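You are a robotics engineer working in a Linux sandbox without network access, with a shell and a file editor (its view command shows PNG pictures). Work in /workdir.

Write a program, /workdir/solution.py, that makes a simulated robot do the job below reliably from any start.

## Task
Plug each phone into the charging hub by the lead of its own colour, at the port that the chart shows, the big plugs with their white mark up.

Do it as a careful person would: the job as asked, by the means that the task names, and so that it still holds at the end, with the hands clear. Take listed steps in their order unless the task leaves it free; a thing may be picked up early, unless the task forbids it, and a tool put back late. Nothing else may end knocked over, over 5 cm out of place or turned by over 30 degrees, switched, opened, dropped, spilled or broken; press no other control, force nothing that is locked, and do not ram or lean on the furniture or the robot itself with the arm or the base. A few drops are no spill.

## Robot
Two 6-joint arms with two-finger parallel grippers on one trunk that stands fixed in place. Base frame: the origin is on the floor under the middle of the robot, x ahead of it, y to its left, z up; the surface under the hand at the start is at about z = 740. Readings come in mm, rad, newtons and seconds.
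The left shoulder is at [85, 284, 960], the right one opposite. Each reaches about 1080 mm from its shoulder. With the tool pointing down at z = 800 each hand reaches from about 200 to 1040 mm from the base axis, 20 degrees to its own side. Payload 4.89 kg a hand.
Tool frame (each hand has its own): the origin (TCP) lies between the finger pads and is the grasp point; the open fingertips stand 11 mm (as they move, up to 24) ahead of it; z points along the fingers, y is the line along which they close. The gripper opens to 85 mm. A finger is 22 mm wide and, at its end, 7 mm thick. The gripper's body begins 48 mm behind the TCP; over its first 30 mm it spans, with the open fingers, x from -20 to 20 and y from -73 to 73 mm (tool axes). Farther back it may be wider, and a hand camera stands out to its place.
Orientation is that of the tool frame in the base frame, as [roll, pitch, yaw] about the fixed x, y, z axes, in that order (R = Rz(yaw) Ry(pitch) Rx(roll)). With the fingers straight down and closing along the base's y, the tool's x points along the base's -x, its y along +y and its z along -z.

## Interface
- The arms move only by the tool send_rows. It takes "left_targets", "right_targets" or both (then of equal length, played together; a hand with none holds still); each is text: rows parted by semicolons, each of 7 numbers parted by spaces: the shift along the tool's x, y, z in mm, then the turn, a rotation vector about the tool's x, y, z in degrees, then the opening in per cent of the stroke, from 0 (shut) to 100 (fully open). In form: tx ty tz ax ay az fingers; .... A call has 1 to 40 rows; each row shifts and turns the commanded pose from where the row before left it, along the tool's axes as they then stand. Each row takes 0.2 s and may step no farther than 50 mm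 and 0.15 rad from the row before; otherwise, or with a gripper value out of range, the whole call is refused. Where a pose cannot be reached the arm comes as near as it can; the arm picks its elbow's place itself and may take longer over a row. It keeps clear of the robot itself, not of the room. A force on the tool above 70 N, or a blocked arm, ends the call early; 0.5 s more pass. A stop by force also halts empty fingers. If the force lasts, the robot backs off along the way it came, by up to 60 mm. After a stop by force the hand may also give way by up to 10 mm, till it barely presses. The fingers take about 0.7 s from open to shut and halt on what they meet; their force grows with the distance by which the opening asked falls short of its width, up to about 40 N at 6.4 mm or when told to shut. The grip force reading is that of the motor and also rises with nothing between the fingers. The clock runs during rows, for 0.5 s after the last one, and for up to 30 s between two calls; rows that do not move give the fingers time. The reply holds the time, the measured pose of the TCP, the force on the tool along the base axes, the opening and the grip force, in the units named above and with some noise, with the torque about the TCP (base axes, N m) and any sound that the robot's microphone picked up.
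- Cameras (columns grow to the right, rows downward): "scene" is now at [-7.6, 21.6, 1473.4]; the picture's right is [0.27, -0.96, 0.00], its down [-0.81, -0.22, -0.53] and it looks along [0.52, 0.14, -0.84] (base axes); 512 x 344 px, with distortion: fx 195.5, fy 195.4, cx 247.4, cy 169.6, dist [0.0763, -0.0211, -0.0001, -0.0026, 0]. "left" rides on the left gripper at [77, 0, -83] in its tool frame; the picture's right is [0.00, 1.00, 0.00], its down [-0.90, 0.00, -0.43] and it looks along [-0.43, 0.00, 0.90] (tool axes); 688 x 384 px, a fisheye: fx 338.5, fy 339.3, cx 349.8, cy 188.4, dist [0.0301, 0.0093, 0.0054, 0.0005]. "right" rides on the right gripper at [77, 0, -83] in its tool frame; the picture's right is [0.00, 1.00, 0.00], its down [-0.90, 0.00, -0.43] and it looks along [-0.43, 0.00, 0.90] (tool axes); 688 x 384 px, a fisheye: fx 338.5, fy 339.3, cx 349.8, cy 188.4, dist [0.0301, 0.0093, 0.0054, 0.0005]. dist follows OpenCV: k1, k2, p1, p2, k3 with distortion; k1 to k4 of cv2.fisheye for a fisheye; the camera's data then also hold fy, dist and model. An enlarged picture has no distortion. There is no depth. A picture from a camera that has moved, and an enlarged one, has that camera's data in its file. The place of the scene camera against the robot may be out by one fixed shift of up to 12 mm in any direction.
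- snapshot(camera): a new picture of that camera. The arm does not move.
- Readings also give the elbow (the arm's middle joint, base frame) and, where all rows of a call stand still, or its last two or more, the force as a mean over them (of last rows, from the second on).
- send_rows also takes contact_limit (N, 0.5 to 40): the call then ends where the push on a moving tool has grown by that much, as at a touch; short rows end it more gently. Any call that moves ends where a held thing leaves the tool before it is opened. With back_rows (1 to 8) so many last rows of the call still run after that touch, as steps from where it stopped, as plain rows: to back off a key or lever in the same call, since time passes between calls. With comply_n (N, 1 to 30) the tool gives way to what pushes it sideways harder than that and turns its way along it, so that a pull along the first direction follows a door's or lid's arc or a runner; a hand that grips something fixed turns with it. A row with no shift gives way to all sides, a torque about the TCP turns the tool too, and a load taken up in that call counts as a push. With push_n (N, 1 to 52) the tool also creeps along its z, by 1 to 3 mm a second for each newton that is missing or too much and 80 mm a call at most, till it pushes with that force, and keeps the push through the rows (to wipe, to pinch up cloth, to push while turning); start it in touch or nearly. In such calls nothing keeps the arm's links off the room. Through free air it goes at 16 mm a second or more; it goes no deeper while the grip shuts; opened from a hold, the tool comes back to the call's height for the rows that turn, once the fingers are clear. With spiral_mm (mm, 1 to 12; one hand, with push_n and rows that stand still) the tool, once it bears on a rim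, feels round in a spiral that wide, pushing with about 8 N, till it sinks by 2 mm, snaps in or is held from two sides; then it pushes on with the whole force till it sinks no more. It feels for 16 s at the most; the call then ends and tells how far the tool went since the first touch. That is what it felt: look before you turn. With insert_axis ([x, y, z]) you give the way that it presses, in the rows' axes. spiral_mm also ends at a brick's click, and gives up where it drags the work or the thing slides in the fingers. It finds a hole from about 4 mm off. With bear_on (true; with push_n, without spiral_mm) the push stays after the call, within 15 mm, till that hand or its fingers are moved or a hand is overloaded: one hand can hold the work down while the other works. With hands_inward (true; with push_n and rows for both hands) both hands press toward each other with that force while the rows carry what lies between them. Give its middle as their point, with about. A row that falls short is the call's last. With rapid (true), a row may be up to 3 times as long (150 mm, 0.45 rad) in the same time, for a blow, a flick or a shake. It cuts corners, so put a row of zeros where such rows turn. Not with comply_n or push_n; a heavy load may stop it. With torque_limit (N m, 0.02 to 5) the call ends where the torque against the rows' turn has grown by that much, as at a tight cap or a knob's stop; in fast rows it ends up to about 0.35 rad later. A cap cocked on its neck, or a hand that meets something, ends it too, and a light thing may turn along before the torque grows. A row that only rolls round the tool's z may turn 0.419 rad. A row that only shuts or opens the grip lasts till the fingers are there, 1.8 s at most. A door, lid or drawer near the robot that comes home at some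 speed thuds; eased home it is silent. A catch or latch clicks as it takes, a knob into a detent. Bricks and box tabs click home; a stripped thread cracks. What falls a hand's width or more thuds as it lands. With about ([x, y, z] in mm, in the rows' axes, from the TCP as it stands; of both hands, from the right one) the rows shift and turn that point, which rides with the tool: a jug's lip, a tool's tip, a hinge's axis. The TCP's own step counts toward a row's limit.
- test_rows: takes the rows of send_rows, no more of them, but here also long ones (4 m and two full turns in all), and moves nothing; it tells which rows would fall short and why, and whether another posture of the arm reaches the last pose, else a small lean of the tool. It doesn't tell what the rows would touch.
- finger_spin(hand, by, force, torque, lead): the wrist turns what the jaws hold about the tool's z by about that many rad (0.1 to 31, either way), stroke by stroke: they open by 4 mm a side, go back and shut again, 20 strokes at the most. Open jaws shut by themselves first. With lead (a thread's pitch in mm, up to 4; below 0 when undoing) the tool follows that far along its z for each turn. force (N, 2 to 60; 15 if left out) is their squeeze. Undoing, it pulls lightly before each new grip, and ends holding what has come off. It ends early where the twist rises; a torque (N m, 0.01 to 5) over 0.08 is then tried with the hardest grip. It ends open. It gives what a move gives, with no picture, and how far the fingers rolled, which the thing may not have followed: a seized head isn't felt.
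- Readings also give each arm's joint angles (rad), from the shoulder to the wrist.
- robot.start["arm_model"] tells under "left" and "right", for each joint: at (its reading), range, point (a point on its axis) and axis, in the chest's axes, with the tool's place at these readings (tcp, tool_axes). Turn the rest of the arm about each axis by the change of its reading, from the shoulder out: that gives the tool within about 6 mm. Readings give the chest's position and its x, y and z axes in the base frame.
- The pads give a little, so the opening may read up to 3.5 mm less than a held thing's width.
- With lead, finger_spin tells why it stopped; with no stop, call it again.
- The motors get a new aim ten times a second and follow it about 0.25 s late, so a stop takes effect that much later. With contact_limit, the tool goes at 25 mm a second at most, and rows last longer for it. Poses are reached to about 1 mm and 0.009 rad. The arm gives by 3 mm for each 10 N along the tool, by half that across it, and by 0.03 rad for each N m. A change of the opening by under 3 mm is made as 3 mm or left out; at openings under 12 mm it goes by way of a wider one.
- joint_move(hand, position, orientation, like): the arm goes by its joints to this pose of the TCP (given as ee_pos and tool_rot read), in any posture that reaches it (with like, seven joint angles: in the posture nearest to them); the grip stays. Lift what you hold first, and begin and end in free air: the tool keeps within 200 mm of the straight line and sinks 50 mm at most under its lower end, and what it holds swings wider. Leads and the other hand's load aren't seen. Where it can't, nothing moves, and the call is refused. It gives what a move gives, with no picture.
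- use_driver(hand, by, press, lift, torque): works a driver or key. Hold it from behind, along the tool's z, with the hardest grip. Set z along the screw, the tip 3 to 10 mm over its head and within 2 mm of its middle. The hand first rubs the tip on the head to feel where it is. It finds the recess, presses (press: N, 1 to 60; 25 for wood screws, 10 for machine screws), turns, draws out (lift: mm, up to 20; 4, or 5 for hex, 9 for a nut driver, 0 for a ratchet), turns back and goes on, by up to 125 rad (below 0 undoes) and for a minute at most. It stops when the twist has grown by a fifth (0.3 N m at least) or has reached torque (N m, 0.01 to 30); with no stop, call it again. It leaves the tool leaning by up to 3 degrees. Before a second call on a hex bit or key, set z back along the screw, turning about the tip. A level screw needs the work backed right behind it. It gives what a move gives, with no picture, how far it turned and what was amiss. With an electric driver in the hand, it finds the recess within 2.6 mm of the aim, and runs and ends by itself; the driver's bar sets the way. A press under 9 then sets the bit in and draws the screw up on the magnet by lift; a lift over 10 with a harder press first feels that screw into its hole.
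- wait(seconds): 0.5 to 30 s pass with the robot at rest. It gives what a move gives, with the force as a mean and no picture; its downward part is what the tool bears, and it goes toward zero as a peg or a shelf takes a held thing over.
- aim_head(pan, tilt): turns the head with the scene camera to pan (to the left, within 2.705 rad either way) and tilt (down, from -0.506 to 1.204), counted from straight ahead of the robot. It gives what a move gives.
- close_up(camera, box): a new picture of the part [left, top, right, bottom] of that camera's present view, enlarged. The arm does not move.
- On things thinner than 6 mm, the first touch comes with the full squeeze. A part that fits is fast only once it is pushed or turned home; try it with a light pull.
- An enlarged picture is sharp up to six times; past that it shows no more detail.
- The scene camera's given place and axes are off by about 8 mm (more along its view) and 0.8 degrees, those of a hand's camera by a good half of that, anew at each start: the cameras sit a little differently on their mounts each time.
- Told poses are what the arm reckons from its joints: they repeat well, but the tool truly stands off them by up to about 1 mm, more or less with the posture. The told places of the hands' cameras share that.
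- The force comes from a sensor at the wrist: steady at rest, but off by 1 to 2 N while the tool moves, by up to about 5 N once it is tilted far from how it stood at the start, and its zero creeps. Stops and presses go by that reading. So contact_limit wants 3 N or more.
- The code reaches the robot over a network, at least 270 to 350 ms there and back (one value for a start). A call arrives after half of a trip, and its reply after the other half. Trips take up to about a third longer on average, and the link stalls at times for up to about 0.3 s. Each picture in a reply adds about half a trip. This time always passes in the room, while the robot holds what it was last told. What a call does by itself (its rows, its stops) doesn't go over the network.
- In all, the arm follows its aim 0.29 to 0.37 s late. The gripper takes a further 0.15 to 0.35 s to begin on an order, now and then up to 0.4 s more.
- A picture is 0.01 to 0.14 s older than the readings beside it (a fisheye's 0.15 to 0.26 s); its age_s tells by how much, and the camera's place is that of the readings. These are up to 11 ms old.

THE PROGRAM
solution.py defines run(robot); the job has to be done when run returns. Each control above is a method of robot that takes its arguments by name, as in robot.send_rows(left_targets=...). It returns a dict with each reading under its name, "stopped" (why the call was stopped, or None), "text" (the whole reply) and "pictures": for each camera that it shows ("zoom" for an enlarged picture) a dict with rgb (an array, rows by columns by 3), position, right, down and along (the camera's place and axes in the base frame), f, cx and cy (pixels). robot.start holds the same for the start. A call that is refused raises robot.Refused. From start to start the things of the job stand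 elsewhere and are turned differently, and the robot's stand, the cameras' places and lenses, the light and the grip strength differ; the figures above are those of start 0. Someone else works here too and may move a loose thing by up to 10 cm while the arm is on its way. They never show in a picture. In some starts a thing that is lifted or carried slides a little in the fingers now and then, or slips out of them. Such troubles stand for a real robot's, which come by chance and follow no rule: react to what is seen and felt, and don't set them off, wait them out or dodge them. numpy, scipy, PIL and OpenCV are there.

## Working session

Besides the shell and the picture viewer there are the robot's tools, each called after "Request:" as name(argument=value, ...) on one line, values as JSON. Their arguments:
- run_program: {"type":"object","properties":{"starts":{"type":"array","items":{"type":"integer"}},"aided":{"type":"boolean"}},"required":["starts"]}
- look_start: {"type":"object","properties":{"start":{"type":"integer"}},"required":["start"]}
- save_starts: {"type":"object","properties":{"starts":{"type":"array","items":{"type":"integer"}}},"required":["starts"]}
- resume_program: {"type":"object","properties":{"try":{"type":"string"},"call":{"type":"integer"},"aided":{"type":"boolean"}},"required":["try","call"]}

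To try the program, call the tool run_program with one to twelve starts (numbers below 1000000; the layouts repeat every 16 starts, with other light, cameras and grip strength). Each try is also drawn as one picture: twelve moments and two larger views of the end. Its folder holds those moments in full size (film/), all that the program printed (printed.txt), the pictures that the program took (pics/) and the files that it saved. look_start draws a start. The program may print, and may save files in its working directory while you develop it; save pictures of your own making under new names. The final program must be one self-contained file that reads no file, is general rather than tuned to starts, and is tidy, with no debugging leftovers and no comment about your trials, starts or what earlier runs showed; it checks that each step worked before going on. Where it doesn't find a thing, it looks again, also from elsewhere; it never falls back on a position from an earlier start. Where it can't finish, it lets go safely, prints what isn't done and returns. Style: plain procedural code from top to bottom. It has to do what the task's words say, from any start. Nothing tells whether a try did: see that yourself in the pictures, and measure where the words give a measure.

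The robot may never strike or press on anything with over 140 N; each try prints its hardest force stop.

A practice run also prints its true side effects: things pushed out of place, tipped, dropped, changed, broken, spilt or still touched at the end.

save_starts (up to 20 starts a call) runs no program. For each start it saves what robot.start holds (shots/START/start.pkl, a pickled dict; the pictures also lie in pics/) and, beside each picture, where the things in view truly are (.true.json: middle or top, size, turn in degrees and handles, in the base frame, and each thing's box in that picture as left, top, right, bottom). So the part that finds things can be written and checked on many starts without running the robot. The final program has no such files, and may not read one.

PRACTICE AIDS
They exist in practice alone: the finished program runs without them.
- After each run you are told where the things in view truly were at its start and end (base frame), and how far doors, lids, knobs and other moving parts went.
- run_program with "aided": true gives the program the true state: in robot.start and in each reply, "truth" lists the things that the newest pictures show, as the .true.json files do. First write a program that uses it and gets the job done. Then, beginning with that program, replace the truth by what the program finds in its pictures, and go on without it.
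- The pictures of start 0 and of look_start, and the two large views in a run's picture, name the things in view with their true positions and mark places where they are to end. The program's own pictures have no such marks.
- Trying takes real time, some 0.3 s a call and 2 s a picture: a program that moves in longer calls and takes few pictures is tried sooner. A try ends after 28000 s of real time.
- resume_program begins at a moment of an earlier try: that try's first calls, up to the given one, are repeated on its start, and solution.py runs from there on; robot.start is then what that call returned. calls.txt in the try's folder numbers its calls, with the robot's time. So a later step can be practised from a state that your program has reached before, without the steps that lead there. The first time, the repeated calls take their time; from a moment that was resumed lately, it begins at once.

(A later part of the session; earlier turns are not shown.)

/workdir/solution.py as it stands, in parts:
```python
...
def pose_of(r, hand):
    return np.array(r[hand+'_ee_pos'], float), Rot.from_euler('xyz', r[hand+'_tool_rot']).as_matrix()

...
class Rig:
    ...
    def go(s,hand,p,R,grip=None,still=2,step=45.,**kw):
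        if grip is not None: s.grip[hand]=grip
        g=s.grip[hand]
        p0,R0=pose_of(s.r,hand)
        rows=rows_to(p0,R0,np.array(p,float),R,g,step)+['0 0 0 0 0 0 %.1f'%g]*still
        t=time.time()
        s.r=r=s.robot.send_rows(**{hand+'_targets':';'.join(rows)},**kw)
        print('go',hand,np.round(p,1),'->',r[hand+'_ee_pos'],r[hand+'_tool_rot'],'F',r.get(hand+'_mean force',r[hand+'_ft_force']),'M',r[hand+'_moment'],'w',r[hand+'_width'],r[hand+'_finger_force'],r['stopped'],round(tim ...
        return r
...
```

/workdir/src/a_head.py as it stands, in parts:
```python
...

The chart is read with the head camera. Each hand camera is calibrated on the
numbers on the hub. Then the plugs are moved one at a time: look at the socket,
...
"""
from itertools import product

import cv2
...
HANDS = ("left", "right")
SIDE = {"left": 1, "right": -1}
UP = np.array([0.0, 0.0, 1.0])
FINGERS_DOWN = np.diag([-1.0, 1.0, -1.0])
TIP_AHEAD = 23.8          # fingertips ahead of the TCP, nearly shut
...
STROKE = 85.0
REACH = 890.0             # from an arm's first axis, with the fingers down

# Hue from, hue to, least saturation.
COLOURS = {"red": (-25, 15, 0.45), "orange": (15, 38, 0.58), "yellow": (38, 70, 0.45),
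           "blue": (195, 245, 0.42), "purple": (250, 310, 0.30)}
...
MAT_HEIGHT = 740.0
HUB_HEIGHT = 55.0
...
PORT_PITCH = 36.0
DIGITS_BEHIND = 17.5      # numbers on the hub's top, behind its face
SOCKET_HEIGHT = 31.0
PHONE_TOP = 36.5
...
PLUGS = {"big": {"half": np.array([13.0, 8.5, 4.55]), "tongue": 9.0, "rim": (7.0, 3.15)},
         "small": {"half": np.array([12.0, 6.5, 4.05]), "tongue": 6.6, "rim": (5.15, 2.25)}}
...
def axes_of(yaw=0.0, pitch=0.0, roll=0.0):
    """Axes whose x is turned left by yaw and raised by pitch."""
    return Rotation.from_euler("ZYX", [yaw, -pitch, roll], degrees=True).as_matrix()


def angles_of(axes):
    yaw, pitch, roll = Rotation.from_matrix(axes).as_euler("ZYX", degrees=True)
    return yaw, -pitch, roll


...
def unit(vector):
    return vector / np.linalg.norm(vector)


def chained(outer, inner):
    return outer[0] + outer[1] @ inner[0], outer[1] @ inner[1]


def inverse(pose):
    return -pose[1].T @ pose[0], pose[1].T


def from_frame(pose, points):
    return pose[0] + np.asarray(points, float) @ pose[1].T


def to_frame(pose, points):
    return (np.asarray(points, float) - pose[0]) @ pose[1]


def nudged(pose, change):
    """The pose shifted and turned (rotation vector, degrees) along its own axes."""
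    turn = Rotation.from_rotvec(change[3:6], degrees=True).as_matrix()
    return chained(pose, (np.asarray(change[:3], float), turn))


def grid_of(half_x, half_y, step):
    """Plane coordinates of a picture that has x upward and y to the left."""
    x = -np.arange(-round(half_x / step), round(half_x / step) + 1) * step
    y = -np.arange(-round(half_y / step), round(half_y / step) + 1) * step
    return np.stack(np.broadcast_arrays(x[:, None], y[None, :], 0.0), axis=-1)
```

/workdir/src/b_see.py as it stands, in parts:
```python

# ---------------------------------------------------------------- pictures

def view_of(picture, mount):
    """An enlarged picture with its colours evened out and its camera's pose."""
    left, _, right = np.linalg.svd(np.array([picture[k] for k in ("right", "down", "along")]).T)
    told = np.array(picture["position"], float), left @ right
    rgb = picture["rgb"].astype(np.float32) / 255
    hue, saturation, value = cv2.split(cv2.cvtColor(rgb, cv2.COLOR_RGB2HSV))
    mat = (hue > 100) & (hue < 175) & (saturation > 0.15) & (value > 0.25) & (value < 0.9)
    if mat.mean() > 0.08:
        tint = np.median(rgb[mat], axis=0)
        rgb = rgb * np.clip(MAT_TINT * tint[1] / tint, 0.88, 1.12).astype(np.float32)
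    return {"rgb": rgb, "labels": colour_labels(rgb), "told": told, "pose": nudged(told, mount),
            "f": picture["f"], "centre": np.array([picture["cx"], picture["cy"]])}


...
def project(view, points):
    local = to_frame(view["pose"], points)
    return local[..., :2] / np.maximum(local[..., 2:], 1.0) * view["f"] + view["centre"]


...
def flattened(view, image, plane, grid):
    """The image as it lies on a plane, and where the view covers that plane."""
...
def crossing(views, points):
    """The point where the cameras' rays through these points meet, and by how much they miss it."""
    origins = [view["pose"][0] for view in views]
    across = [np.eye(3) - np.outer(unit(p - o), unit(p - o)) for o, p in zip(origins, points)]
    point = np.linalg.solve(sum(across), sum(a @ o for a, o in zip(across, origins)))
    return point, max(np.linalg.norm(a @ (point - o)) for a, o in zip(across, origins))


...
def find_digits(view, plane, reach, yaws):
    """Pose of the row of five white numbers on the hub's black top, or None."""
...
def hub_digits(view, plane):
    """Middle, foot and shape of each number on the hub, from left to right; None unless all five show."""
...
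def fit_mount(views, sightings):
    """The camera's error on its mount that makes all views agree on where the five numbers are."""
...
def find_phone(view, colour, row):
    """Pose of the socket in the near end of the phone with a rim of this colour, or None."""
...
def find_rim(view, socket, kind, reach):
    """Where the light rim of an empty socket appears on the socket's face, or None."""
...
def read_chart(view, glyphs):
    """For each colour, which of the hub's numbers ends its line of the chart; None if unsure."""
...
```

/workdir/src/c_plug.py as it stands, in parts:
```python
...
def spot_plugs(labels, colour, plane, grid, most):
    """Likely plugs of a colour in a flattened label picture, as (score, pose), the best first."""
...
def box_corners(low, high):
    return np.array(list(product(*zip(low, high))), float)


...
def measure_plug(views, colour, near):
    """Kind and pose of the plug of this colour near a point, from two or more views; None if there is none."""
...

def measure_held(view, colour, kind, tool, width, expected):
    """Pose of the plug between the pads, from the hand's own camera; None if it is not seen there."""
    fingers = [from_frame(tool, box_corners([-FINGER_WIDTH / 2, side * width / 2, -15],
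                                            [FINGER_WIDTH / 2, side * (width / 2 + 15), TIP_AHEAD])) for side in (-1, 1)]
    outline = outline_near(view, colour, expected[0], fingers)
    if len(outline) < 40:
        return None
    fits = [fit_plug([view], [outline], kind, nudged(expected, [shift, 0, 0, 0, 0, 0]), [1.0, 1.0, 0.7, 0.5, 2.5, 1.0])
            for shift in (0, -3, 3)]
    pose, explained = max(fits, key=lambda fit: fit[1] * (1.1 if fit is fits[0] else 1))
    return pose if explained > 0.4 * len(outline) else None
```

```bash
cd /workdir && cat > src/d_move.py <<'E'

# ---------------------------------------------------------------- moving and looking

class Stuck(Exception):
    """The job cannot go on."""


def tool_pose(readings, hand):
    return np.array(readings[hand + "_ee_pos"], float), Rotation.from_euler("xyz", readings[hand + "_tool_rot"]).as_matrix()


def between(start, end, share):
    turn = Rotation.from_matrix(start[1].T @ end[1]).as_rotvec(degrees=True)
    return nudged(start, share * np.r_[to_frame(start, end[0]), turn])


def keep_reply(job, reply):
    job["readings"] = reply
    job["heard"] += [line[6:] for line in reply["text"].splitlines() if line.startswith("heard:")]


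def move(job, hand, goals, opening=None, step=40.0, rest=2, **limits):
    """Take the TCP through the goals on straight lines. Gives the reason if it was stopped."""
    if opening is not None:
        job["opening"][hand] = 100 * opening / STROKE
    path = [job["aim"][hand]]
    for goal in goals:
        start = path[-1]
        turn = Rotation.from_matrix(start[1].T @ goal[1]).magnitude()
        count = int(max(np.linalg.norm(goal[0] - start[0]) / step, turn / 0.12)) + 1
        path += [between(start, goal, (i + 1) / count) for i in range(count)]
    path += [path[-1]] * rest
    for first in range(0, len(path) - 1, 40):
        part = path[first:first + 41]
        rows = [[*to_frame(a, b[0]), *Rotation.from_matrix(a[1].T @ b[1]).as_rotvec(degrees=True), job["opening"][hand]]
                for a, b in zip(part, part[1:])]
        text = ";".join(" ".join(f"{number:.4f}" for number in row) for row in rows)
        keep_reply(job, job["robot"].send_rows(**{hand + "_targets": text}, **limits))
        reached = tool_pose(job["readings"], hand)
        if job["readings"]["stopped"]:
            line = [between(a, b, share) for a, b in zip(part, part[1:]) for share in np.linspace(0, 1, 41)]
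            job["aim"][hand] = min(line, key=lambda pose: np.linalg.norm(pose[0] - reached[0]) + 30 * np.linalg.norm(pose[1] - reached[1]))
            return job["readings"]["stopped"]
        job["aim"][hand] = part[-1]
    if np.linalg.norm(job["readings"][hand + "_ft_force"]) < 4:
        job["aim"][hand] = between(path[-1], reached, 0.3)
    return None


def raised(pose, height):
    return np.array([*pose[0][:2], max(pose[0][2], height)]), pose[1]


def travel(job, hand, goal, opening=None):
    """Take the empty hand to a pose, well above everything on the table."""
    if job["working"] not in (None, hand):
        park(job, job["working"])
    job["working"] = hand
    height = job["row"][0][2] + TRAVEL_HEIGHT + TIP_AHEAD
    start = job["aim"][hand]
    if start[0][2] < height - 5 and np.linalg.norm((goal[0] - start[0])[:2]) > 10:
        move(job, hand, [raised(start, height)], rest=0)
    stop = move(job, hand, [raised(goal, height), goal][goal[0][2] >= height:], opening)
    miss = np.linalg.norm(tool_pose(job["readings"], hand)[0] - goal[0])
    if stop or miss > 8:
        job["aim"][hand] = tool_pose(job["readings"], hand)
    return not stop and miss <= 8


def park(job, hand):
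    travel(job, hand, (PARKING * [1, SIDE[hand], 1], FINGERS_DOWN), STROKE)
    job["working"] = None


def reach_needed(hand, pose):
    """How far from the arm's first axis its wrist has to be."""
    return np.linalg.norm((pose[0] - 140 * pose[1][:, 2] - ARM_AXIS * [1, SIDE[hand], 1])[:2])


def put_camera(job, hand, point, yaw=0.0, pitch=0.0):
    """Bring the hand's camera to a point, with the fingers open and leaning forward by pitch."""
    axes = job["row"][1] @ axes_of(yaw, pitch) @ FINGERS_DOWN
    return travel(job, hand, (point - axes @ job["camera"][hand][0], axes), STROKE)


def enlarge(job, camera, box):
    reply = job["robot"].close_up(camera=camera, box=[int(edge) for edge in box])
    return view_of(reply["pictures"]["zoom"], job["mount"][camera])


def look(job, hand, point, half):
    """An enlarged view from the hand's camera of what lies within half of a point."""
    lens = job["robot"].start["pictures"][hand]
    ray = to_frame(nudged(chained(tool_pose(job["readings"], hand), job["camera"][hand]), job["mount"][hand]), point)
    angle = np.arccos(unit(ray)[2])
    middle = lens["f"] * angle * (1 + lens["dist"][0] * angle ** 2) * unit(ray[:2]) + [lens["cx"], lens["cy"]]
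    size = np.array(lens["rgb"].shape[1::-1])
    reach = min(lens["f"] * np.arctan(half / np.linalg.norm(ray)), size.min() / 2)
    middle = np.clip(middle, reach, size - reach)
    return enlarge(job, hand, [*(middle - reach), *(middle + reach)])


def new_job(robot):
    start = robot.start
    job = {"robot": robot, "readings": start, "heard": [], "working": None,
           "row": (np.array([600.0, 0.0, MAT_HEIGHT]), np.eye(3)),
           "aim": {hand: tool_pose(start, hand) for hand in HANDS},
           "opening": dict.fromkeys(HANDS, 100.0),
           "camera": {hand: chained(inverse(tool_pose(start, hand)), camera_pose(start["pictures"][hand])) for hand in HANDS},
           "mount": {camera: np.zeros(6) for camera in ("scene", *HANDS)},
           "sockets": {}, "measured": {}, "seated": {}, "loose": {}, "failures": Counter()}
    return job
E
cat > src/e_setup.py <<'E'

# ---------------------------------------------------------------- getting to know the table

def head_view(job, pan, tilt, box):
    """An enlarged view from the head; the box is in focal lengths from the picture's middle."""
    keep_reply(job, job["robot"].aim_head(pan=pan, tilt=tilt))
    lens = job["robot"].start["pictures"]["scene"]
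    return enlarge(job, "scene", np.array(box) * lens["f"] + [lens["cx"], lens["cy"]] * 2)


def digits_plane(row):
    return nudged(row, [DIGITS_BEHIND, 0, HUB_HEIGHT, 0, 0, 0])


def row_under(digits):
    return nudged(digits, [-DIGITS_BEHIND, 0, -HUB_HEIGHT, 0, 0, 0])


def find_hub(job):
    """Rough pose of the row frame, from the head."""
    for pan, tilt in ((0, 0.9), (0.3, 0.85), (-0.3, 0.85), (0, 0.7), (0, 1.1)):
        view = head_view(job, pan, tilt, [-0.62, -0.5, 0.62, 0.35])
        digits = find_digits(view, digits_plane(job["row"]), (220, 400), range(-24, 25, 4))
        if digits is not None:
            job["row"] = row_under(digits)
            return
    raise Stuck("the hub was not found")


def calibrate(job, hand):
    """Find how the hand's camera sits on its mount, and the row frame. Gives the shapes of the hub's numbers."""
    views, sightings, feet, glyphs = [], [], [], None
    for yaw, pitch, distance in CALIBRATION_VIEWS:
        plane = digits_plane(job["row"])
        put_camera(job, hand, plane[0] + plane[1] @ axes_of(yaw, pitch + 12) @ UP * distance, yaw, pitch)
        view = look(job, hand, plane[0], 135)
        plane = find_digits(view, plane, (40, 45), range(-6, 7, 2))
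        digits = plane and hub_digits(view, plane)
        if not digits:
            continue
        if not views:
            job["row"], glyphs = row_under(plane), [glyph for _, _, glyph in digits]
        views.append(view)
        sightings.append(np.array([middle for middle, _, _ in digits]))
        feet.append(np.array([foot for _, foot, _ in digits]))
        if len(views) >= 6:
            mount, middles, misfit = fit_mount(views, sightings)
            if misfit < 0.3:
                job["mount"][hand] = mount
                corrected = [dict(view, pose=nudged(view["told"], mount)) for view in views]
                ends = [crossing(corrected, [ray_point(old, new, points[i]) for old, new, points in zip(views, corrected, feet)])[0]
                        for i in (0, 4)]
                left = ends[0] - ends[1]
                job["row"] = row_under((middles.mean(axis=0), axes_of(np.degrees(np.arctan2(-left[0], left[1])))))
                return glyphs
    raise Stuck(f"the {hand} camera could not be calibrated on the hub")


def ray_point(old, new, point):
    """Where a point that was found in a view lies once that view's pose is corrected."""
    return from_frame(new["pose"], to_frame(old["pose"], point))


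def find_ports(job, glyphs):
    """Read the chart and note which socket of the hub each big plug belongs in."""
    head = job["robot"].start["pictures"]["scene"]["position"]
    for behind, height, half in ((200, 150, 0.33), (200, 170, 0.25), (250, 150, 0.42), (150, 120, 0.3), (300, 200, 0.5)):
        ray = from_frame(job["row"], [behind, 0, height]) - head
        pan, tilt = np.arctan2(ray[1], ray[0]), np.arctan2(-ray[2], np.hypot(ray[0], ray[1]))
        ports = read_chart(head_view(job, float(pan), float(tilt), np.array([-1, -0.68, 1, 0.68]) * half), glyphs)
        if ports:
            print("Chart:", ", ".join(f"{colour} to port {port + 1}" for colour, port in ports.items()))
            for colour, port in ports.items():
                job["sockets"][colour, "big"] = nudged(job["row"], [0, (2 - port) * PORT_PITCH, SOCKET_HEIGHT, 0, 0, 0])
            return
    raise Stuck("the chart could not be read")


def find_phones(job):
    """Note the socket of each colour's phone."""
    for hand, left, height in (("right", -230, 330), ("left", 190, 330), ("left", 0, 400), ("left", 330, 380), ("right", -330, 380)):
        put_camera(job, hand, from_frame(job["row"], [-20, left, height]))
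        view = look(job, hand, from_frame(job["row"], [60, left, PHONE_TOP]), 190)
        for colour in COLOURS:
            socket = job["sockets"].get((colour, "small")) or find_phone(view, colour, job["row"])
            if socket is not None:
                job["sockets"][colour, "small"] = socket
        if all((colour, "small") in job["sockets"] for colour in COLOURS):
            return


def measure_socket(job, hand, plug):
    """Exact pose of a plug's socket as this hand sees it, or None."""
    if (hand, plug) in job["measured"]:
        return job["measured"][hand, plug]
    socket = job["sockets"][plug]
    views, rims = [], []
    for offset in ([-125, 40, 150], [-125, -40, 150], [-140, 0, 130], [-110, 65, 160], [-110, -65, 160]):
        put_camera(job, hand, from_frame(socket, offset), pitch=12)
        view = look(job, hand, socket[0], 28)
        rim = find_rim(view, socket, plug[1], 9)
        for other, other_rim in zip(views, rims):
            point, miss = crossing([view, other], [rim, other_rim]) if rim is not None else (None, np.inf)
            if miss < 0.5 and np.linalg.norm(point - socket[0]) < 8:
                job["measured"][hand, plug] = point, socket[1]
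                return point, socket[1]
        if rim is not None:
            views.append(view)
            rims.append(rim)
    return None
E
cat > src/f_work.py <<'E'

# ---------------------------------------------------------------- finding the loose plugs

def seated_pose(socket, kind):
    return nudged(socket, [-PLUGS[kind]["half"][0], 0, 0, 0, 0, 0])


def survey(job, hand, shift=0.0):
    """Map the leads on the mat from above, and note where the loose plugs lie."""
    row = job["row"]
    plane, grid = nudged(row, [-175, -30, 4.5, 0, 0, 0]), grid_of(190, 440, 1.0)
    put_camera(job, hand, from_frame(row, [-170, -20 + 30 * SIDE[hand] + shift, 450]), pitch=-15)
    labels, white = np.zeros(grid.shape[:2], np.uint8), np.zeros(grid.shape[:2], bool)
    fixed = [from_frame(row, box_corners([1, -420, 0], [150, 420, PHONE_TOP + 2]))]
    fixed += [from_frame(seated_pose(job["sockets"][plug], plug[1]), box_corners([-18, -11, -6], [14, 11, 6])) for plug in job["seated"]]
    for left in (270, -270, 0):
        view = look(job, hand, from_frame(plane, [0, left, 0]), 200)
        for piece in fixed:
            cv2.fillConvexPoly(view["labels"], cv2.convexHull(np.int32(project(view, piece))), 0)
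        seen, covered = flattened(view, view["labels"], plane, grid)
        rgb, _ = flattened(view, view["rgb"], plane, grid)
        labels[covered] = seen[covered]
        white[covered] = (rgb.min(axis=2) > 0.7 * rgb.max(axis=2))[covered]
    job["map"] = plane, grid, labels
    known, job["loose"] = job["loose"], {}
    for colour in COLOURS:
        kinds = [kind for kind in PLUGS if (colour, kind) not in job["seated"]]
        poses = [pose for _, pose in spot_plugs(labels, colour, plane, grid, len(kinds))] if kinds else []
        likeness = np.zeros((len(poses), len(kinds)))
        for (i, pose), (j, kind) in product(enumerate(poses), enumerate(kinds)):
            x, y, _ = np.moveaxis(abs(to_frame(pose, from_frame(plane, grid))), -1, 0)
            marked = white[(x < 7) & (y < 6)].sum() > 15
            stayed = (colour, kind) in known and np.linalg.norm((known[colour, kind][0] - pose[0])[:2]) < 15
            likeness[i, j] = 2 * (marked == (kind == "big")) + 3 * stayed * (not marked or kind == "big")
        for i, j in zip(*linear_sum_assignment(-likeness)):
            job["loose"][colour, kinds[j]] = poses[i]


def inspect(job, hand, colour, near):
    """Look closely at the plug near a point. Gives its kind, its pose and the view from above, or None."""
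    views = []
    for offset in ([0, 0, 200], [0, 100 * SIDE[hand], 185], [0, -100 * SIDE[hand], 185]):
        put_camera(job, hand, near + offset, pitch=-14)
        views.append(look(job, hand, near, 60 if not views else 50))
        found = measure_plug([views[0], views[-1]], colour, near) if len(views) > 1 else None
        if found:
            return *found, views[0]
    return None


# ---------------------------------------------------------------- gripping and plugging in

def tool_at(hold, depth):
    """The tool's pose with the fingertips this far below a point of a lead."""
    return chained(hold, (UP * (TIP_AHEAD - depth), FINGERS_DOWN))


def let_go(job, hand, opening):
    """Take the load off the arm, open the fingers and rise."""
    here = tool_pose(job["readings"], hand)
    move(job, hand, [here], step=4, rest=1)
    move(job, hand, [], opening, rest=5)
    move(job, hand, [nudged(here, [0, 0, -20, 0, 0, 0])], step=10, rest=0)
    move(job, hand, [raised(job["aim"][hand], job["row"][0][2] + TRAVEL_HEIGHT + TIP_AHEAD)])


def grip(job, hand, plug, pose):
    """Take a plug by its sides. Gives its pose in the tool frame, or None."""
    colour, kind = plug
    width = 2 * PLUGS[kind]["half"][1]
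    yaw, pitch, roll = angles_of(pose[1])
    axes = axes_of(yaw, np.clip(pitch, -20, 20), np.clip(roll, -12, 12) * (abs(roll) > 5))
    hold = from_frame(pose, [-GRIP_BACK[kind], 0, 0]), axes
    if not travel(job, hand, tool_at(hold, -30), width + 7):
        return None
    tool = tool_pose(job["readings"], hand)
    pose = measure_held(look(job, hand, pose[0], 32), colour, kind, tool, width + 7, pose)
    if pose is None:
        return None
    hold = from_frame(pose, [-GRIP_BACK[kind], 0, 0]), axes
    move(job, hand, [tool_at(hold, -7)], step=12, rest=0, contact_limit=5)
    move(job, hand, [tool_at(hold, 7)], step=2.5, rest=0, contact_limit=3.5)
    move(job, hand, [nudged(job["aim"][hand], [0, 0, -0.8, 0, 0, 0])], rest=1)
    move(job, hand, [], 0, rest=7)
    tool = tool_pose(job["readings"], hand)
    if abs(job["readings"][hand + "_width"] - width) > 1.6:
        let_go(job, hand, width + 10)
        return None
    return to_frame(tool, pose[0]) * [1, 0, 1], FINGERS_DOWN


def carry(job, hand, held, goal):
    """Carry what is held (a pose in the tool frame) over the leads to a goal. Gives the reason if it was stopped."""
    height = job["row"][0][2] + CARRY_HEIGHT + TIP_AHEAD
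    end = chained(goal, inverse(held))
    return move(job, hand, [raised(job["aim"][hand], height), raised(end, height), end], step=20, contact_limit=7)


def held_pose(job, hand, plug, held):
    """The held plug's pose in the tool frame as the camera shows it now, or None."""
    tool = tool_pose(job["readings"], hand)
    expected = chained(tool, held)
    view = look(job, hand, from_frame(expected, [-3, 0, 0]), 30)
    pose = measure_held(view, *plug, tool, job["readings"][hand + "_width"], expected)
    if pose is None:
        return None
    point, axes = chained(inverse(tool), pose)
    return point, FINGERS_DOWN @ axes_of(pitch=angles_of(FINGERS_DOWN @ axes)[1])


def push_home(job, hand, plug, held, socket):
    """Push the held plug into its socket. Tells whether it went home."""
    home = seated_pose(socket, plug[1])
    tongue = PLUGS[plug[1]]["tongue"]

    def tool_for(depth):
        return chained(nudged(home, [depth - tongue, 0, 0, 0, 0, 0]), inverse(held))

    def depth_now():
        return to_frame(home, chained(tool_pose(job["readings"], hand), held)[0])[0] + tongue

    move(job, hand, [tool_for(-3)], step=6)
    job["heard"].clear()
    for force in (18, 12, 10):
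        move(job, hand, [tool_for(tongue + 6)], step=1.5, rest=1, contact_limit=force)
        if any("snap" in sound for sound in job["heard"]):
            return True
        if depth_now() < 1.2:
            break
    move(job, hand, [tool_for(-12)], step=3)
    return False


def plug_in(job, hand, plug):
    socket = measure_socket(job, hand, plug)
    found = socket and inspect(job, hand, plug[0], job["loose"][plug][0])
    if not found or found[0] != plug[1] or found[1][1][2, 2] < 0.88:
        return False
    held = grip(job, hand, plug, found[1])
    if held is None:
        return False
    before = nudged(seated_pose(socket, plug[1]), [-PLUGS[plug[1]]["tongue"] - 14, 0, 0, 0, 0, 0])
    done = False
    if not carry(job, hand, held, before):
        for _ in range(2):
            held = held_pose(job, hand, plug, held)
            done = held is not None and push_home(job, hand, plug, held, socket)
            if done or held is None:
                break
    let_go(job, hand, 2 * PLUGS[plug[1]]["half"][1] + 7)
    if done:
        job["seated"][plug] = hand
    return done


def best_hand(*poses):
    return min(HANDS, key=lambda hand: max(reach_needed(hand, tool_at(pose, 0)) for pose in poses))


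def run(robot):
    job = new_job(robot)
    for hand in HANDS:
        park(job, hand)
    find_hub(job)
    for hand in HANDS:
        glyphs = calibrate(job, hand)
    find_phones(job)
    park(job, job["working"])
    find_ports(job, glyphs)
    hand = "right"
    for plug in ORDER:
        survey(job, hand)
        if plug in job["loose"]:
            hand = best_hand(job["loose"][plug], job["sockets"][plug])
            plug_in(job, hand, plug)
    survey(job, hand)
    park(job, hand)
    print("not done", [p for p in ORDER if p not in job["seated"]])


ORDER = [("yellow", "big"), ("yellow", "small"), ("purple", "small"), ("purple", "big"), ("orange", "small"), ("orange", "big"),
         ("red", "big"), ("red", "small"), ("blue", "small"), ("blue", "big")]
E
python3 - <<'E'
s=open('/workdir/src/a_head.py').read()
s=s.replace("from itertools import product\n","from collections import Counter\nfrom itertools import product\n")
s=s.replace("""REACH = 890.0             # from an arm's first axis, with the fingers down
""","""ARM_AXIS = np.array([60.0, 420.0, 0.0])
REACH = 890.0             # from an arm's first axis to its wrist
PARKING = np.array([420.0, 520.0, 1060.0])
TRAVEL_HEIGHT = 85.0      # of the fingertips over the mat
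CARRY_HEIGHT = 60.0
GRIP_BACK = {"big": 2.0, "small": 2.5}  # the pads' middle behind the plug's

# Yaw and pitch of the tool, and the camera's distance from the hub's numbers.
CALIBRATION_VIEWS = ((0, 5, 260), (30, 20, 220), (25, 42, 200), (0, 45, 190), (-30, 25, 220), (-25, 0, 230),
                     (0, 25, 200), (15, 5, 240), (-20, 42, 220), (0, 15, 280))
""")
open('/workdir/src/a_head.py','w').write(s)
s=open('/workdir/src/b_see.py').read()
s=s.replace('''def view_of(picture, mount):
    """An enlarged picture with its colours evened out and its camera's pose."""
    left, _, right = np.linalg.svd(np.array([picture[k] for k in ("right", "down", "along")]).T)
    told = np.array(picture["position"], float), left @ right
''','''def camera_pose(picture):
    left, _, right = np.linalg.svd(np.array([picture[k] for k in ("right", "down", "along")]).T)
    return np.array(picture["position"], float), left @ right


def view_of(picture, mount):
    """An enlarged picture with its colours evened out and its camera's pose."""
    told = camera_pose(picture)
''')
open('/workdir/src/b_see.py','w').write(s)
E
cat > src/z_dev.py <<'E'

# ================= development tail
import time as _time, pickle as _pickle, traceback as _tb
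np.set_printoptions(precision=1, suppress=True, linewidth=200)
_LOG = open("dev.txt", "w")
_J = {}
def _p(*a):
    t = _J["job"]["readings"]["time"] if "job" in _J else 0
    print("%6.1f" % t, *a, file=_LOG, flush=True)
def _fmt(x):
    if isinstance(x, tuple) and len(x) == 2 and isinstance(x[1], np.ndarray) and x[1].shape == (3, 3):
        ax = x[1] if x[1][2, 2] > -0.3 or x[1][1, 1] < 0 else FINGERS_DOWN @ x[1]
        p = x[0] if abs(x[0][2]) < 100 or "job" not in _J else to_frame(_J["job"]["row"], x[0])
        return "<%s %s>" % (p, np.array(angles_of(ax)))
    if isinstance(x, dict):
        return "{..}" if "rgb" in x or "robot" in x else "{" + ", ".join("%s:%s" % (_fmt(k), _fmt(v)) for k, v in x.items()) + "}"
    if isinstance(x, (tuple, list)):
        return "(" + " ".join(_fmt(i) for i in x) + ")"
    if isinstance(x, float):
        return "%.2f" % x
    if isinstance(x, np.ndarray) and x.size > 12:
        return "[..]"
    return str(x)
def _wrap(name, pre=False):
    if name not in globals():
        return
    f = globals()[name]
    def g(*a, **k):
        if pre:
            _p(">>", name, _fmt(a[1:]))
        r = f(*a, **k)
        _p("  ", name, _fmt([x for x in a if isinstance(x, str) or isinstance(x, tuple) and isinstance(x[0], str)]), "->", _fmt(r))
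        return r
    globals()[name] = g
for _n in ("measure_socket", "inspect", "grip", "carry", "held_pose", "push_home", "measure_held", "choose_hold", "free_place", "is_seated", "feel_in", "set_down"):
    _wrap(_n)
for _n in ("plug_in", "relocate", "handle"):
    _wrap(_n, True)
_move = move
def move(job, hand, goals, opening=None, **k):
    r = _move(job, hand, goals, opening, **k)
    R = job["readings"]
    if "contact_limit" in k or r or opening == 0 or k.get("step", 40) < 10:
        t = tool_pose(R, hand)
        _p("       mv", hand[0], to_frame(job["row"], t[0]), "err", (t[0] - goals[-1][0]) if goals else "", "F", np.array(R[hand + "_ft_force"]), "w", R[hand + "_width"], k.get("contact_limit"), (r or "")[:75], [l for l in R["text"].splitlines() if l.startswith("heard")] or "")
    elif "heard" in R["text"]:
        _p("       heard", [l for l in R["text"].splitlines() if l.startswith("heard")])
    return r
_new_job = new_job
def new_job(robot):
    _J["job"] = _new_job(robot)
    _J["n"] = 0; _J["views"] = []
    return _J["job"]
_enlarge = enlarge
def enlarge(job, camera, box):
    v = _enlarge(job, camera, box)
    _J["views"].append({"cam": camera, "told": v["told"], "pose": v["pose"], "f": v["f"], "centre": v["centre"], "time": job["readings"]["time"],
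                        "tool": None if camera == "scene" else tool_pose(job["readings"], camera), "width": job["readings"].get(camera + "_width")})
    _p("       pic", len(_J["views"]) - 1)
    return v
_calibrate = calibrate
def calibrate(job, hand):
    r = _calibrate(job, hand)
    _p("calibrated", hand, np.round(job["mount"][hand], 2).tolist(), job["row"][0], "%.2f" % angles_of(job["row"][1])[0])
    return r
_survey = survey
def survey(job, *a, **k):
    r = _survey(job, *a, **k)
    plane, grid, lab = job["map"][:3]
    im = np.array([[40, 40, 40], [0, 0, 255], [0, 140, 255], [0, 255, 255], [255, 80, 0], [255, 0, 160]], np.uint8)[lab]
    h, w = (np.array(lab.shape) - 1) // 2
    for plug, p in job["loose"].items():
        px = [(int(w - a[1]), int(h - a[0])) for a in to_frame(plane, [p[0], p[0] + p[1][:, 0] * 25])]
        cv2.line(im, px[0], px[1], (255, 255, 255), 1); cv2.putText(im, plug[1][0].upper(), (px[0][0] + 10, px[0][1]), 0, .5, (255, 255, 255))
    for plug in job["seated"]:
        a = to_frame(plane, job["sockets"][plug][0])
        cv2.putText(im, plug[0][0].upper(), (int(w - a[1]) - 5, 14), 0, .5, (255, 255, 255))
    cv2.putText(im, "%d t=%.0f" % (_J["n"], job["readings"]["time"]), (5, im.shape[0] - 8), 0, .7, (255, 255, 255), 2)
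    cv2.imwrite("map_%02d.png" % _J["n"], im)
    _p("survey", _J["n"], " ".join("%s.%s%s" % (k[0][:3], k[1][0], np.r_[to_frame(job["row"], p[0])[:2], angles_of(p[1])[0]].round().astype(int)) for k, p in job["loose"].items()))
    _J["n"] += 1
    return r
_run = run
def run(robot):
    try:
        _run(robot)
    except Exception:
        _p(_tb.format_exc()); print(_tb.format_exc()[-600:])
    job = _J["job"]
    _pickle.dump({"views": _J["views"], **{k: job[k] for k in ("row", "sockets", "mount", "measured", "camera")}}, open("dev.pkl", "wb"))
    print("time", job["readings"]["time"], "seated", len(job["seated"]), "failures", dict(job["failures"]))
E
cat > build.sh <<'E'
#!/bin/bash
cd /workdir
if [ "$1" = final ]; then cat src/[a-y]_*.py > solution.py; else cat src/[a-z]_*.py > solution.py; fi
python3 -m py_compile solution.py && (python3 -m pyflakes solution.py 2>/dev/null | grep -v redefinition; wc -l solution.py)
E
chmod +x build.sh; ./build.sh
```

```text
955 solution.py
```

Request:
run_program(starts=[1,3,6,9])

```text
start 1: the program ran to its end; ended at 0 s after 0 calls; force stops 0; side effects: none; picture: runs/007_start1/film.png
truly, at the start (base frame, mm): red lead middle [406.0, 53.0, 742.0]; big red plug middle [523.0, 75.0, 744.0], turned -102.0 degrees; small red plug middle [505.0, -13.0, 744.0], turned -102.0 degrees; yellow lead middle [342.0, -385.0, 742.0]; big yellow plug middle [453.0, -340.0, 744.0], turned -90.0 degrees; small yellow plug middle [452.0, -430.0, 744.0], turned -90.0 degrees; blue lead middle [325.0, 180.0, 742.0]; big blue plug middle [428.0, 240.0, 744.0], turned -82.0 degrees; small blue plug middle [440.0, 151.0, 744.0], turned -82.0 degrees; orange lead middle [382.0, -59.0, 742.0]; big orange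 plug middle [501.0, -59.0, 744.0], turned -112.0 degrees; small orange plug middle [467.0, -143.0, 744.0], turned -112.0 degrees; purple lead middle [394.0, -239.0, 742.0]; big purple plug middle [508.0, -201.0, 744.0], turned -94.0 degrees; small purple plug middle [501.0, -291.0, 744.0], turned -94.0 degrees; cable packet middle [585.0, -722.0, 750.0], turned -2.0 degrees
truly, at the end (base frame, mm): red lead middle [406.0, 53.0, 742.0]; big red plug middle [523.0, 75.0, 744.0], turned -102.0 degrees; small red plug middle [505.0, -13.0, 744.0], turned -102.0 degrees; yellow lead middle [342.0, -385.0, 742.0]; big yellow plug middle [453.0, -340.0, 744.0], turned -90.0 degrees; small yellow plug middle [452.0, -430.0, 744.0], turned -90.0 degrees; blue lead middle [325.0, 180.0, 742.0]; big blue plug middle [428.0, 240.0, 744.0], turned -82.0 degrees; small blue plug middle [440.0, 151.0, 744.0], turned -82.0 degrees; orange lead middle [382.0, -59.0, 742.0]; big orange plug middle [501.0, -59.0, 744.0], turned -112.0 degrees; small orange plug middle [467.0, -143.0, 744.0], turned -112.0 degrees; purple lead middle [394.0, -239.0, 742.0]; big purple plug middle [508.0, -201.0, 744.0], turned -94.0 degrees; small purple plug middle [501.0, -291.0, 744.0], turned -94.0 degrees; cable packet middle [585.0, -722.0, 750.0], turned -2.0 degrees
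, in run
    _run(robot)
    ~~~~^^^^^^^
  File "solution.py", line 845, in run
    park(job, hand)
    ~~~~^^^^^^^^^^^
  File "solution.py", line 531, in park
    travel(job, hand, (PARKING * [1, SIDE[hand], 1], FINGERS_DOWN), STROKE)
    ~~~~~~^^^^^^^^^^^^^^^^^^^^^^^^^^^^^^^^^^^^^^^^^^^^^^^^^^^^^^^^^^^^^^^^^
  File "solution.py", line 523, in travel
    stop = move(job, hand, [raised(goal, height), goal][goal[0][2] >= height:], opening)
                           ~~~~~~~~~~~~~~~~~~~~~~~~~~~~^^^^^^^^^^^^^^^^^^^^^^^
TypeError: slice indices must be integers or None or have an __index__ method

time 0.0 seated 0 failures {}

start 3: the program ran to its end; ended at 0 s after 0 calls; force stops 0; side effects: none; picture: runs/007_start3/film.png
truly, at the start (base frame, mm): red lead middle [293.0, 137.0, 742.0]; big red plug middle [407.0, 172.0, 744.0], turned -95.0 degrees; small red plug middle [399.0, 82.0, 744.0], turned -95.0 degrees; yellow lead middle [293.0, -168.0, 744.0]; big yellow plug middle [411.0, -144.0, 744.0], turned -100.0 degrees; small yellow plug middle [394.0, -232.0, 744.0], turned -101.0 degrees; blue lead middle [383.0, 250.0, 742.0]; big blue plug middle [494.0, 295.0, 744.0], turned -90.0 degrees; small blue plug middle [493.0, 205.0, 744.0], turned -90.0 degrees; orange lead middle [345.0, 38.0, 742.0]; big orange plug middle [467.0, 61.0, 744.0], turned -107.0 degrees; small orange plug middle [440.0, -25.0, 744.0], turned -107.0 degrees; purple lead middle [354.0, -131.0, 742.0]; big purple plug middle [467.0, -91.0, 744.0], turned -93.0 degrees; small purple plug middle [462.0, -181.0, 744.0], turned -93.0 degrees
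truly, at the end (base frame, mm): red lead middle [293.0, 137.0, 742.0]; big red plug middle [407.0, 172.0, 744.0], turned -95.0 degrees; small red plug middle [399.0, 82.0, 744.0], turned -95.0 degrees; yellow lead middle [293.0, -168.0, 744.0]; big yellow plug middle [411.0, -144.0, 744.0], turned -100.0 degrees; small yellow plug middle [394.0, -232.0, 744.0], turned -101.0 degrees; blue lead middle [383.0, 250.0, 742.0]; big blue plug middle [494.0, 295.0, 744.0], turned -90.0 degrees; small blue plug middle [493.0, 205.0, 744.0], turned -90.0 degrees; orange lead middle [345.0, 38.0, 742.0]; big orange plug middle [467.0, 61.0, 744.0], turned -107.0 degrees; small orange plug middle [440.0, -25.0, 744.0], turned -107.0 degrees; purple lead middle [354.0, -131.0, 742.0]; big purple plug middle [467.0, -91.0, 744.0], turned -93.0 degrees; small purple plug middle [462.0, -181.0, 744.0], turned -93.0 degrees
, in run
    _run(robot)
    ~~~~^^^^^^^
  File "solution.py", line 845, in run
    park(job, hand)
    ~~~~^^^^^^^^^^^
  File "solution.py", line 531, in park
    travel(job, hand, (PARKING * [1, SIDE[hand], 1], FINGERS_DOWN), STROKE)
    ~~~~~~^^^^^^^^^^^^^^^^^^^^^^^^^^^^^^^^^^^^^^^^^^^^^^^^^^^^^^^^^^^^^^^^^
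  File "solution.py", line 523, in travel
    stop = move(job, hand, [raised(goal, height), goal][goal[0][2] >= height:], opening)
                           ~~~~~~~~~~~~~~~~~~~~~~~~~~~~^^^^^^^^^^^^^^^^^^^^^^^
TypeError: slice indices must be integers or None or have an __index__ method

time 0.0 seated 0 failures {}

start 6: the program ran to its end; ended at 0 s after 0 calls; force stops 0; side effects: none; picture: runs/007_start6/film.png
truly, at the start (base frame, mm): red lead middle [346.0, 28.0, 742.0]; big red plug middle [455.0, 77.0, 744.0], turned -88.0 degrees; small red plug middle [458.0, -13.0, 744.0], turned -88.0 degrees; yellow lead middle [378.0, -443.0, 742.0]; big yellow plug middle [482.0, -384.0, 744.0], turned -82.0 degrees; small yellow plug middle [494.0, -473.0, 744.0], turned -82.0 degrees; blue lead middle [404.0, 228.0, 742.0]; big blue plug middle [523.0, 241.0, 744.0], turned -106.0 degrees; small blue plug middle [498.0, 155.0, 744.0], turned -106.0 degrees; orange lead middle [343.0, -67.0, 742.0]; big orange plug middle [472.0, -46.0, 744.0], turned -93.0 degrees; small orange plug middle [433.0, -120.0, 744.0], turned -94.0 degrees; purple lead middle [381.0, -185.0, 742.0]; big purple plug middle [499.0, -207.0, 744.0], turned -119.0 degrees; small purple plug middle [449.0, -282.0, 744.0], turned -123.0 degrees
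truly, at the end (base frame, mm): red lead middle [346.0, 28.0, 742.0]; big red plug middle [455.0, 77.0, 744.0], turned -88.0 degrees; small red plug middle [458.0, -13.0, 744.0], turned -88.0 degrees; yellow lead middle [378.0, -443.0, 742.0]; big yellow plug middle [482.0, -384.0, 744.0], turned -82.0 degrees; small yellow plug middle [494.0, -473.0, 744.0], turned -82.0 degrees; blue lead middle [404.0, 228.0, 742.0]; big blue plug middle [523.0, 241.0, 744.0], turned -106.0 degrees; small blue plug middle [498.0, 155.0, 744.0], turned -106.0 degrees; orange lead middle [343.0, -67.0, 742.0]; big orange plug middle [472.0, -46.0, 744.0], turned -93.0 degrees; small orange plug middle [433.0, -120.0, 744.0], turned -94.0 degrees; purple lead middle [381.0, -185.0, 742.0]; big purple plug middle [499.0, -207.0, 744.0], turned -119.0 degrees; small purple plug middle [449.0, -282.0, 744.0], turned -123.0 degrees
, in run
    _run(robot)
    ~~~~^^^^^^^
  File "solution.py", line 845, in run
    park(job, hand)
    ~~~~^^^^^^^^^^^
  File "solution.py", line 531, in park
    travel(job, hand, (PARKING * [1, SIDE[hand], 1], FINGERS_DOWN), STROKE)
    ~~~~~~^^^^^^^^^^^^^^^^^^^^^^^^^^^^^^^^^^^^^^^^^^^^^^^^^^^^^^^^^^^^^^^^^
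  File "solution.py", line 523, in travel
    stop = move(job, hand, [raised(goal, height), goal][goal[0][2] >= height:], opening)
                           ~~~~~~~~~~~~~~~~~~~~~~~~~~~~^^^^^^^^^^^^^^^^^^^^^^^
TypeError: slice indices must be integers or None or have an __index__ method

time 0.0 seated 0 failures {}

start 9: the program ran to its end; ended at 0 s after 0 calls; force stops 0; side effects: none; picture: runs/007_start9/film.png
truly, at the start (base frame, mm): red lead middle [292.0, 158.0, 742.0]; big red plug middle [409.0, 185.0, 744.0], turned -99.0 degrees; small red plug middle [394.0, 96.0, 744.0], turned -99.0 degrees; yellow lead middle [306.0, -171.0, 744.0]; big yellow plug middle [416.0, -141.0, 744.0], turned -103.0 degrees; small yellow plug middle [413.0, -236.0, 744.0], turned -101.0 degrees; blue lead middle [381.0, 307.0, 742.0]; big blue plug middle [479.0, 376.0, 744.0], turned -77.0 degrees; small blue plug middle [498.0, 288.0, 744.0], turned -77.0 degrees; orange lead middle [370.0, 115.0, 743.0]; big orange plug middle [486.0, 146.0, 744.0], turned -97.0 degrees; small orange plug middle [475.0, 57.0, 744.0], turned -97.0 degrees; purple lead middle [271.0, -76.0, 742.0]; big purple plug middle [387.0, -71.0, 744.0], turned -110.0 degrees; small purple plug middle [359.0, -164.0, 744.0], turned -112.0 degrees
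truly, at the end (base frame, mm): red lead middle [292.0, 158.0, 742.0]; big red plug middle [409.0, 185.0, 744.0], turned -99.0 degrees; small red plug middle [394.0, 96.0, 744.0], turned -99.0 degrees; yellow lead middle [306.0, -171.0, 744.0]; big yellow plug middle [416.0, -141.0, 744.0], turned -103.0 degrees; small yellow plug middle [413.0, -236.0, 744.0], turned -101.0 degrees; blue lead middle [381.0, 307.0, 742.0]; big blue plug middle [479.0, 376.0, 744.0], turned -77.0 degrees; small blue plug middle [498.0, 288.0, 744.0], turned -77.0 degrees; orange lead middle [370.0, 115.0, 743.0]; big orange plug middle [486.0, 146.0, 744.0], turned -97.0 degrees; small orange plug middle [475.0, 57.0, 744.0], turned -97.0 degrees; purple lead middle [271.0, -76.0, 742.0]; big purple plug middle [387.0, -71.0, 744.0], turned -110.0 degrees; small purple plug middle [359.0, -164.0, 744.0], turned -112.0 degrees
, in run
    _run(robot)
    ~~~~^^^^^^^
  File "solution.py", line 845, in run
    park(job, hand)
    ~~~~^^^^^^^^^^^
  File "solution.py", line 531, in park
    travel(job, hand, (PARKING * [1, SIDE[hand], 1], FINGERS_DOWN), STROKE)
    ~~~~~~^^^^^^^^^^^^^^^^^^^^^^^^^^^^^^^^^^^^^^^^^^^^^^^^^^^^^^^^^^^^^^^^^
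  File "solution.py", line 523, in travel
    stop = move(job, hand, [raised(goal, height), goal][goal[0][2] >= height:], opening)
                           ~~~~~~~~~~~~~~~~~~~~~~~~~~~~^^^^^^^^^^^^^^^^^^^^^^^
TypeError: slice indices must be integers or None or have an __index__ method

time 0.0 seated 0 failures {}
```

```bash
cd /workdir && python3 - <<'E'
s=open('src/d_move.py').read()
s=s.replace("[raised(goal, height), goal][goal[0][2] >= height:]","[raised(goal, height), goal]")
open('src/d_move.py','w').write(s)
E
./build.sh
```

```text
955 solution.py
```

Request:
run_program(starts=[1])

```text
start 1: the program ran to its end; ended at 675 s after 325 calls; force stops 0; side effects: none; picture: runs/008_start1/film.png
truly, at the start (base frame, mm): red lead middle [406.0, 53.0, 742.0]; big red plug middle [523.0, 75.0, 744.0], turned -102.0 degrees; small red plug middle [505.0, -13.0, 744.0], turned -102.0 degrees; yellow lead middle [342.0, -385.0, 742.0]; big yellow plug middle [453.0, -340.0, 744.0], turned -90.0 degrees; small yellow plug middle [452.0, -430.0, 744.0], turned -90.0 degrees; blue lead middle [325.0, 180.0, 742.0]; big blue plug middle [428.0, 240.0, 744.0], turned -82.0 degrees; small blue plug middle [440.0, 151.0, 744.0], turned -82.0 degrees; orange lead middle [382.0, -59.0, 742.0]; big orange plug middle [501.0, -59.0, 744.0], turned -112.0 degrees; small orange plug middle [467.0, -143.0, 744.0], turned -112.0 degrees; purple lead middle [394.0, -239.0, 742.0]; big purple plug middle [508.0, -201.0, 744.0], turned -94.0 degrees; small purple plug middle [501.0, -291.0, 744.0], turned -94.0 degrees; cable packet middle [585.0, -722.0, 750.0], turned -2.0 degrees
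truly, at the end (base frame, mm): red lead middle [453.0, 11.0, 751.0]; big red plug middle [566.0, -14.0, 772.0], turned -90.0 degrees; small red plug middle [519.0, -48.0, 748.0], turned -98.0 degrees; yellow lead middle [433.0, -182.0, 749.0]; big yellow plug middle [566.0, -87.0, 772.0], turned -86.0 degrees; small yellow plug middle [460.0, -351.0, 744.0], turned -154.0 degrees; blue lead middle [456.0, -70.0, 754.0]; big blue plug middle [566.0, 22.0, 772.0], turned -89.0 degrees; small blue plug middle [547.0, -192.0, 747.0], turned -116.0 degrees; orange lead middle [464.0, -191.0, 749.0]; big orange plug middle [552.0, -53.0, 744.0], turned -47.0 degrees; small orange plug middle [567.0, -290.0, 772.0], turned -91.0 degrees; purple lead middle [475.0, -250.0, 755.0]; big purple plug middle [566.0, -123.0, 772.0], turned -88.0 degrees; small purple plug middle [567.0, -380.0, 772.0], turned -91.0 degrees; boxed phone middle [435.0, -717.0, 748.0], turned 0.0 degrees
Chart: red to port 2, orange to port 3, yellow to port 4, blue to port 1, purple to port 5
not done [('yellow', 'small'), ('orange', 'big'), ('red', 'small'), ('blue', 'small')]
time 675.2 seated 6 failures {}
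```

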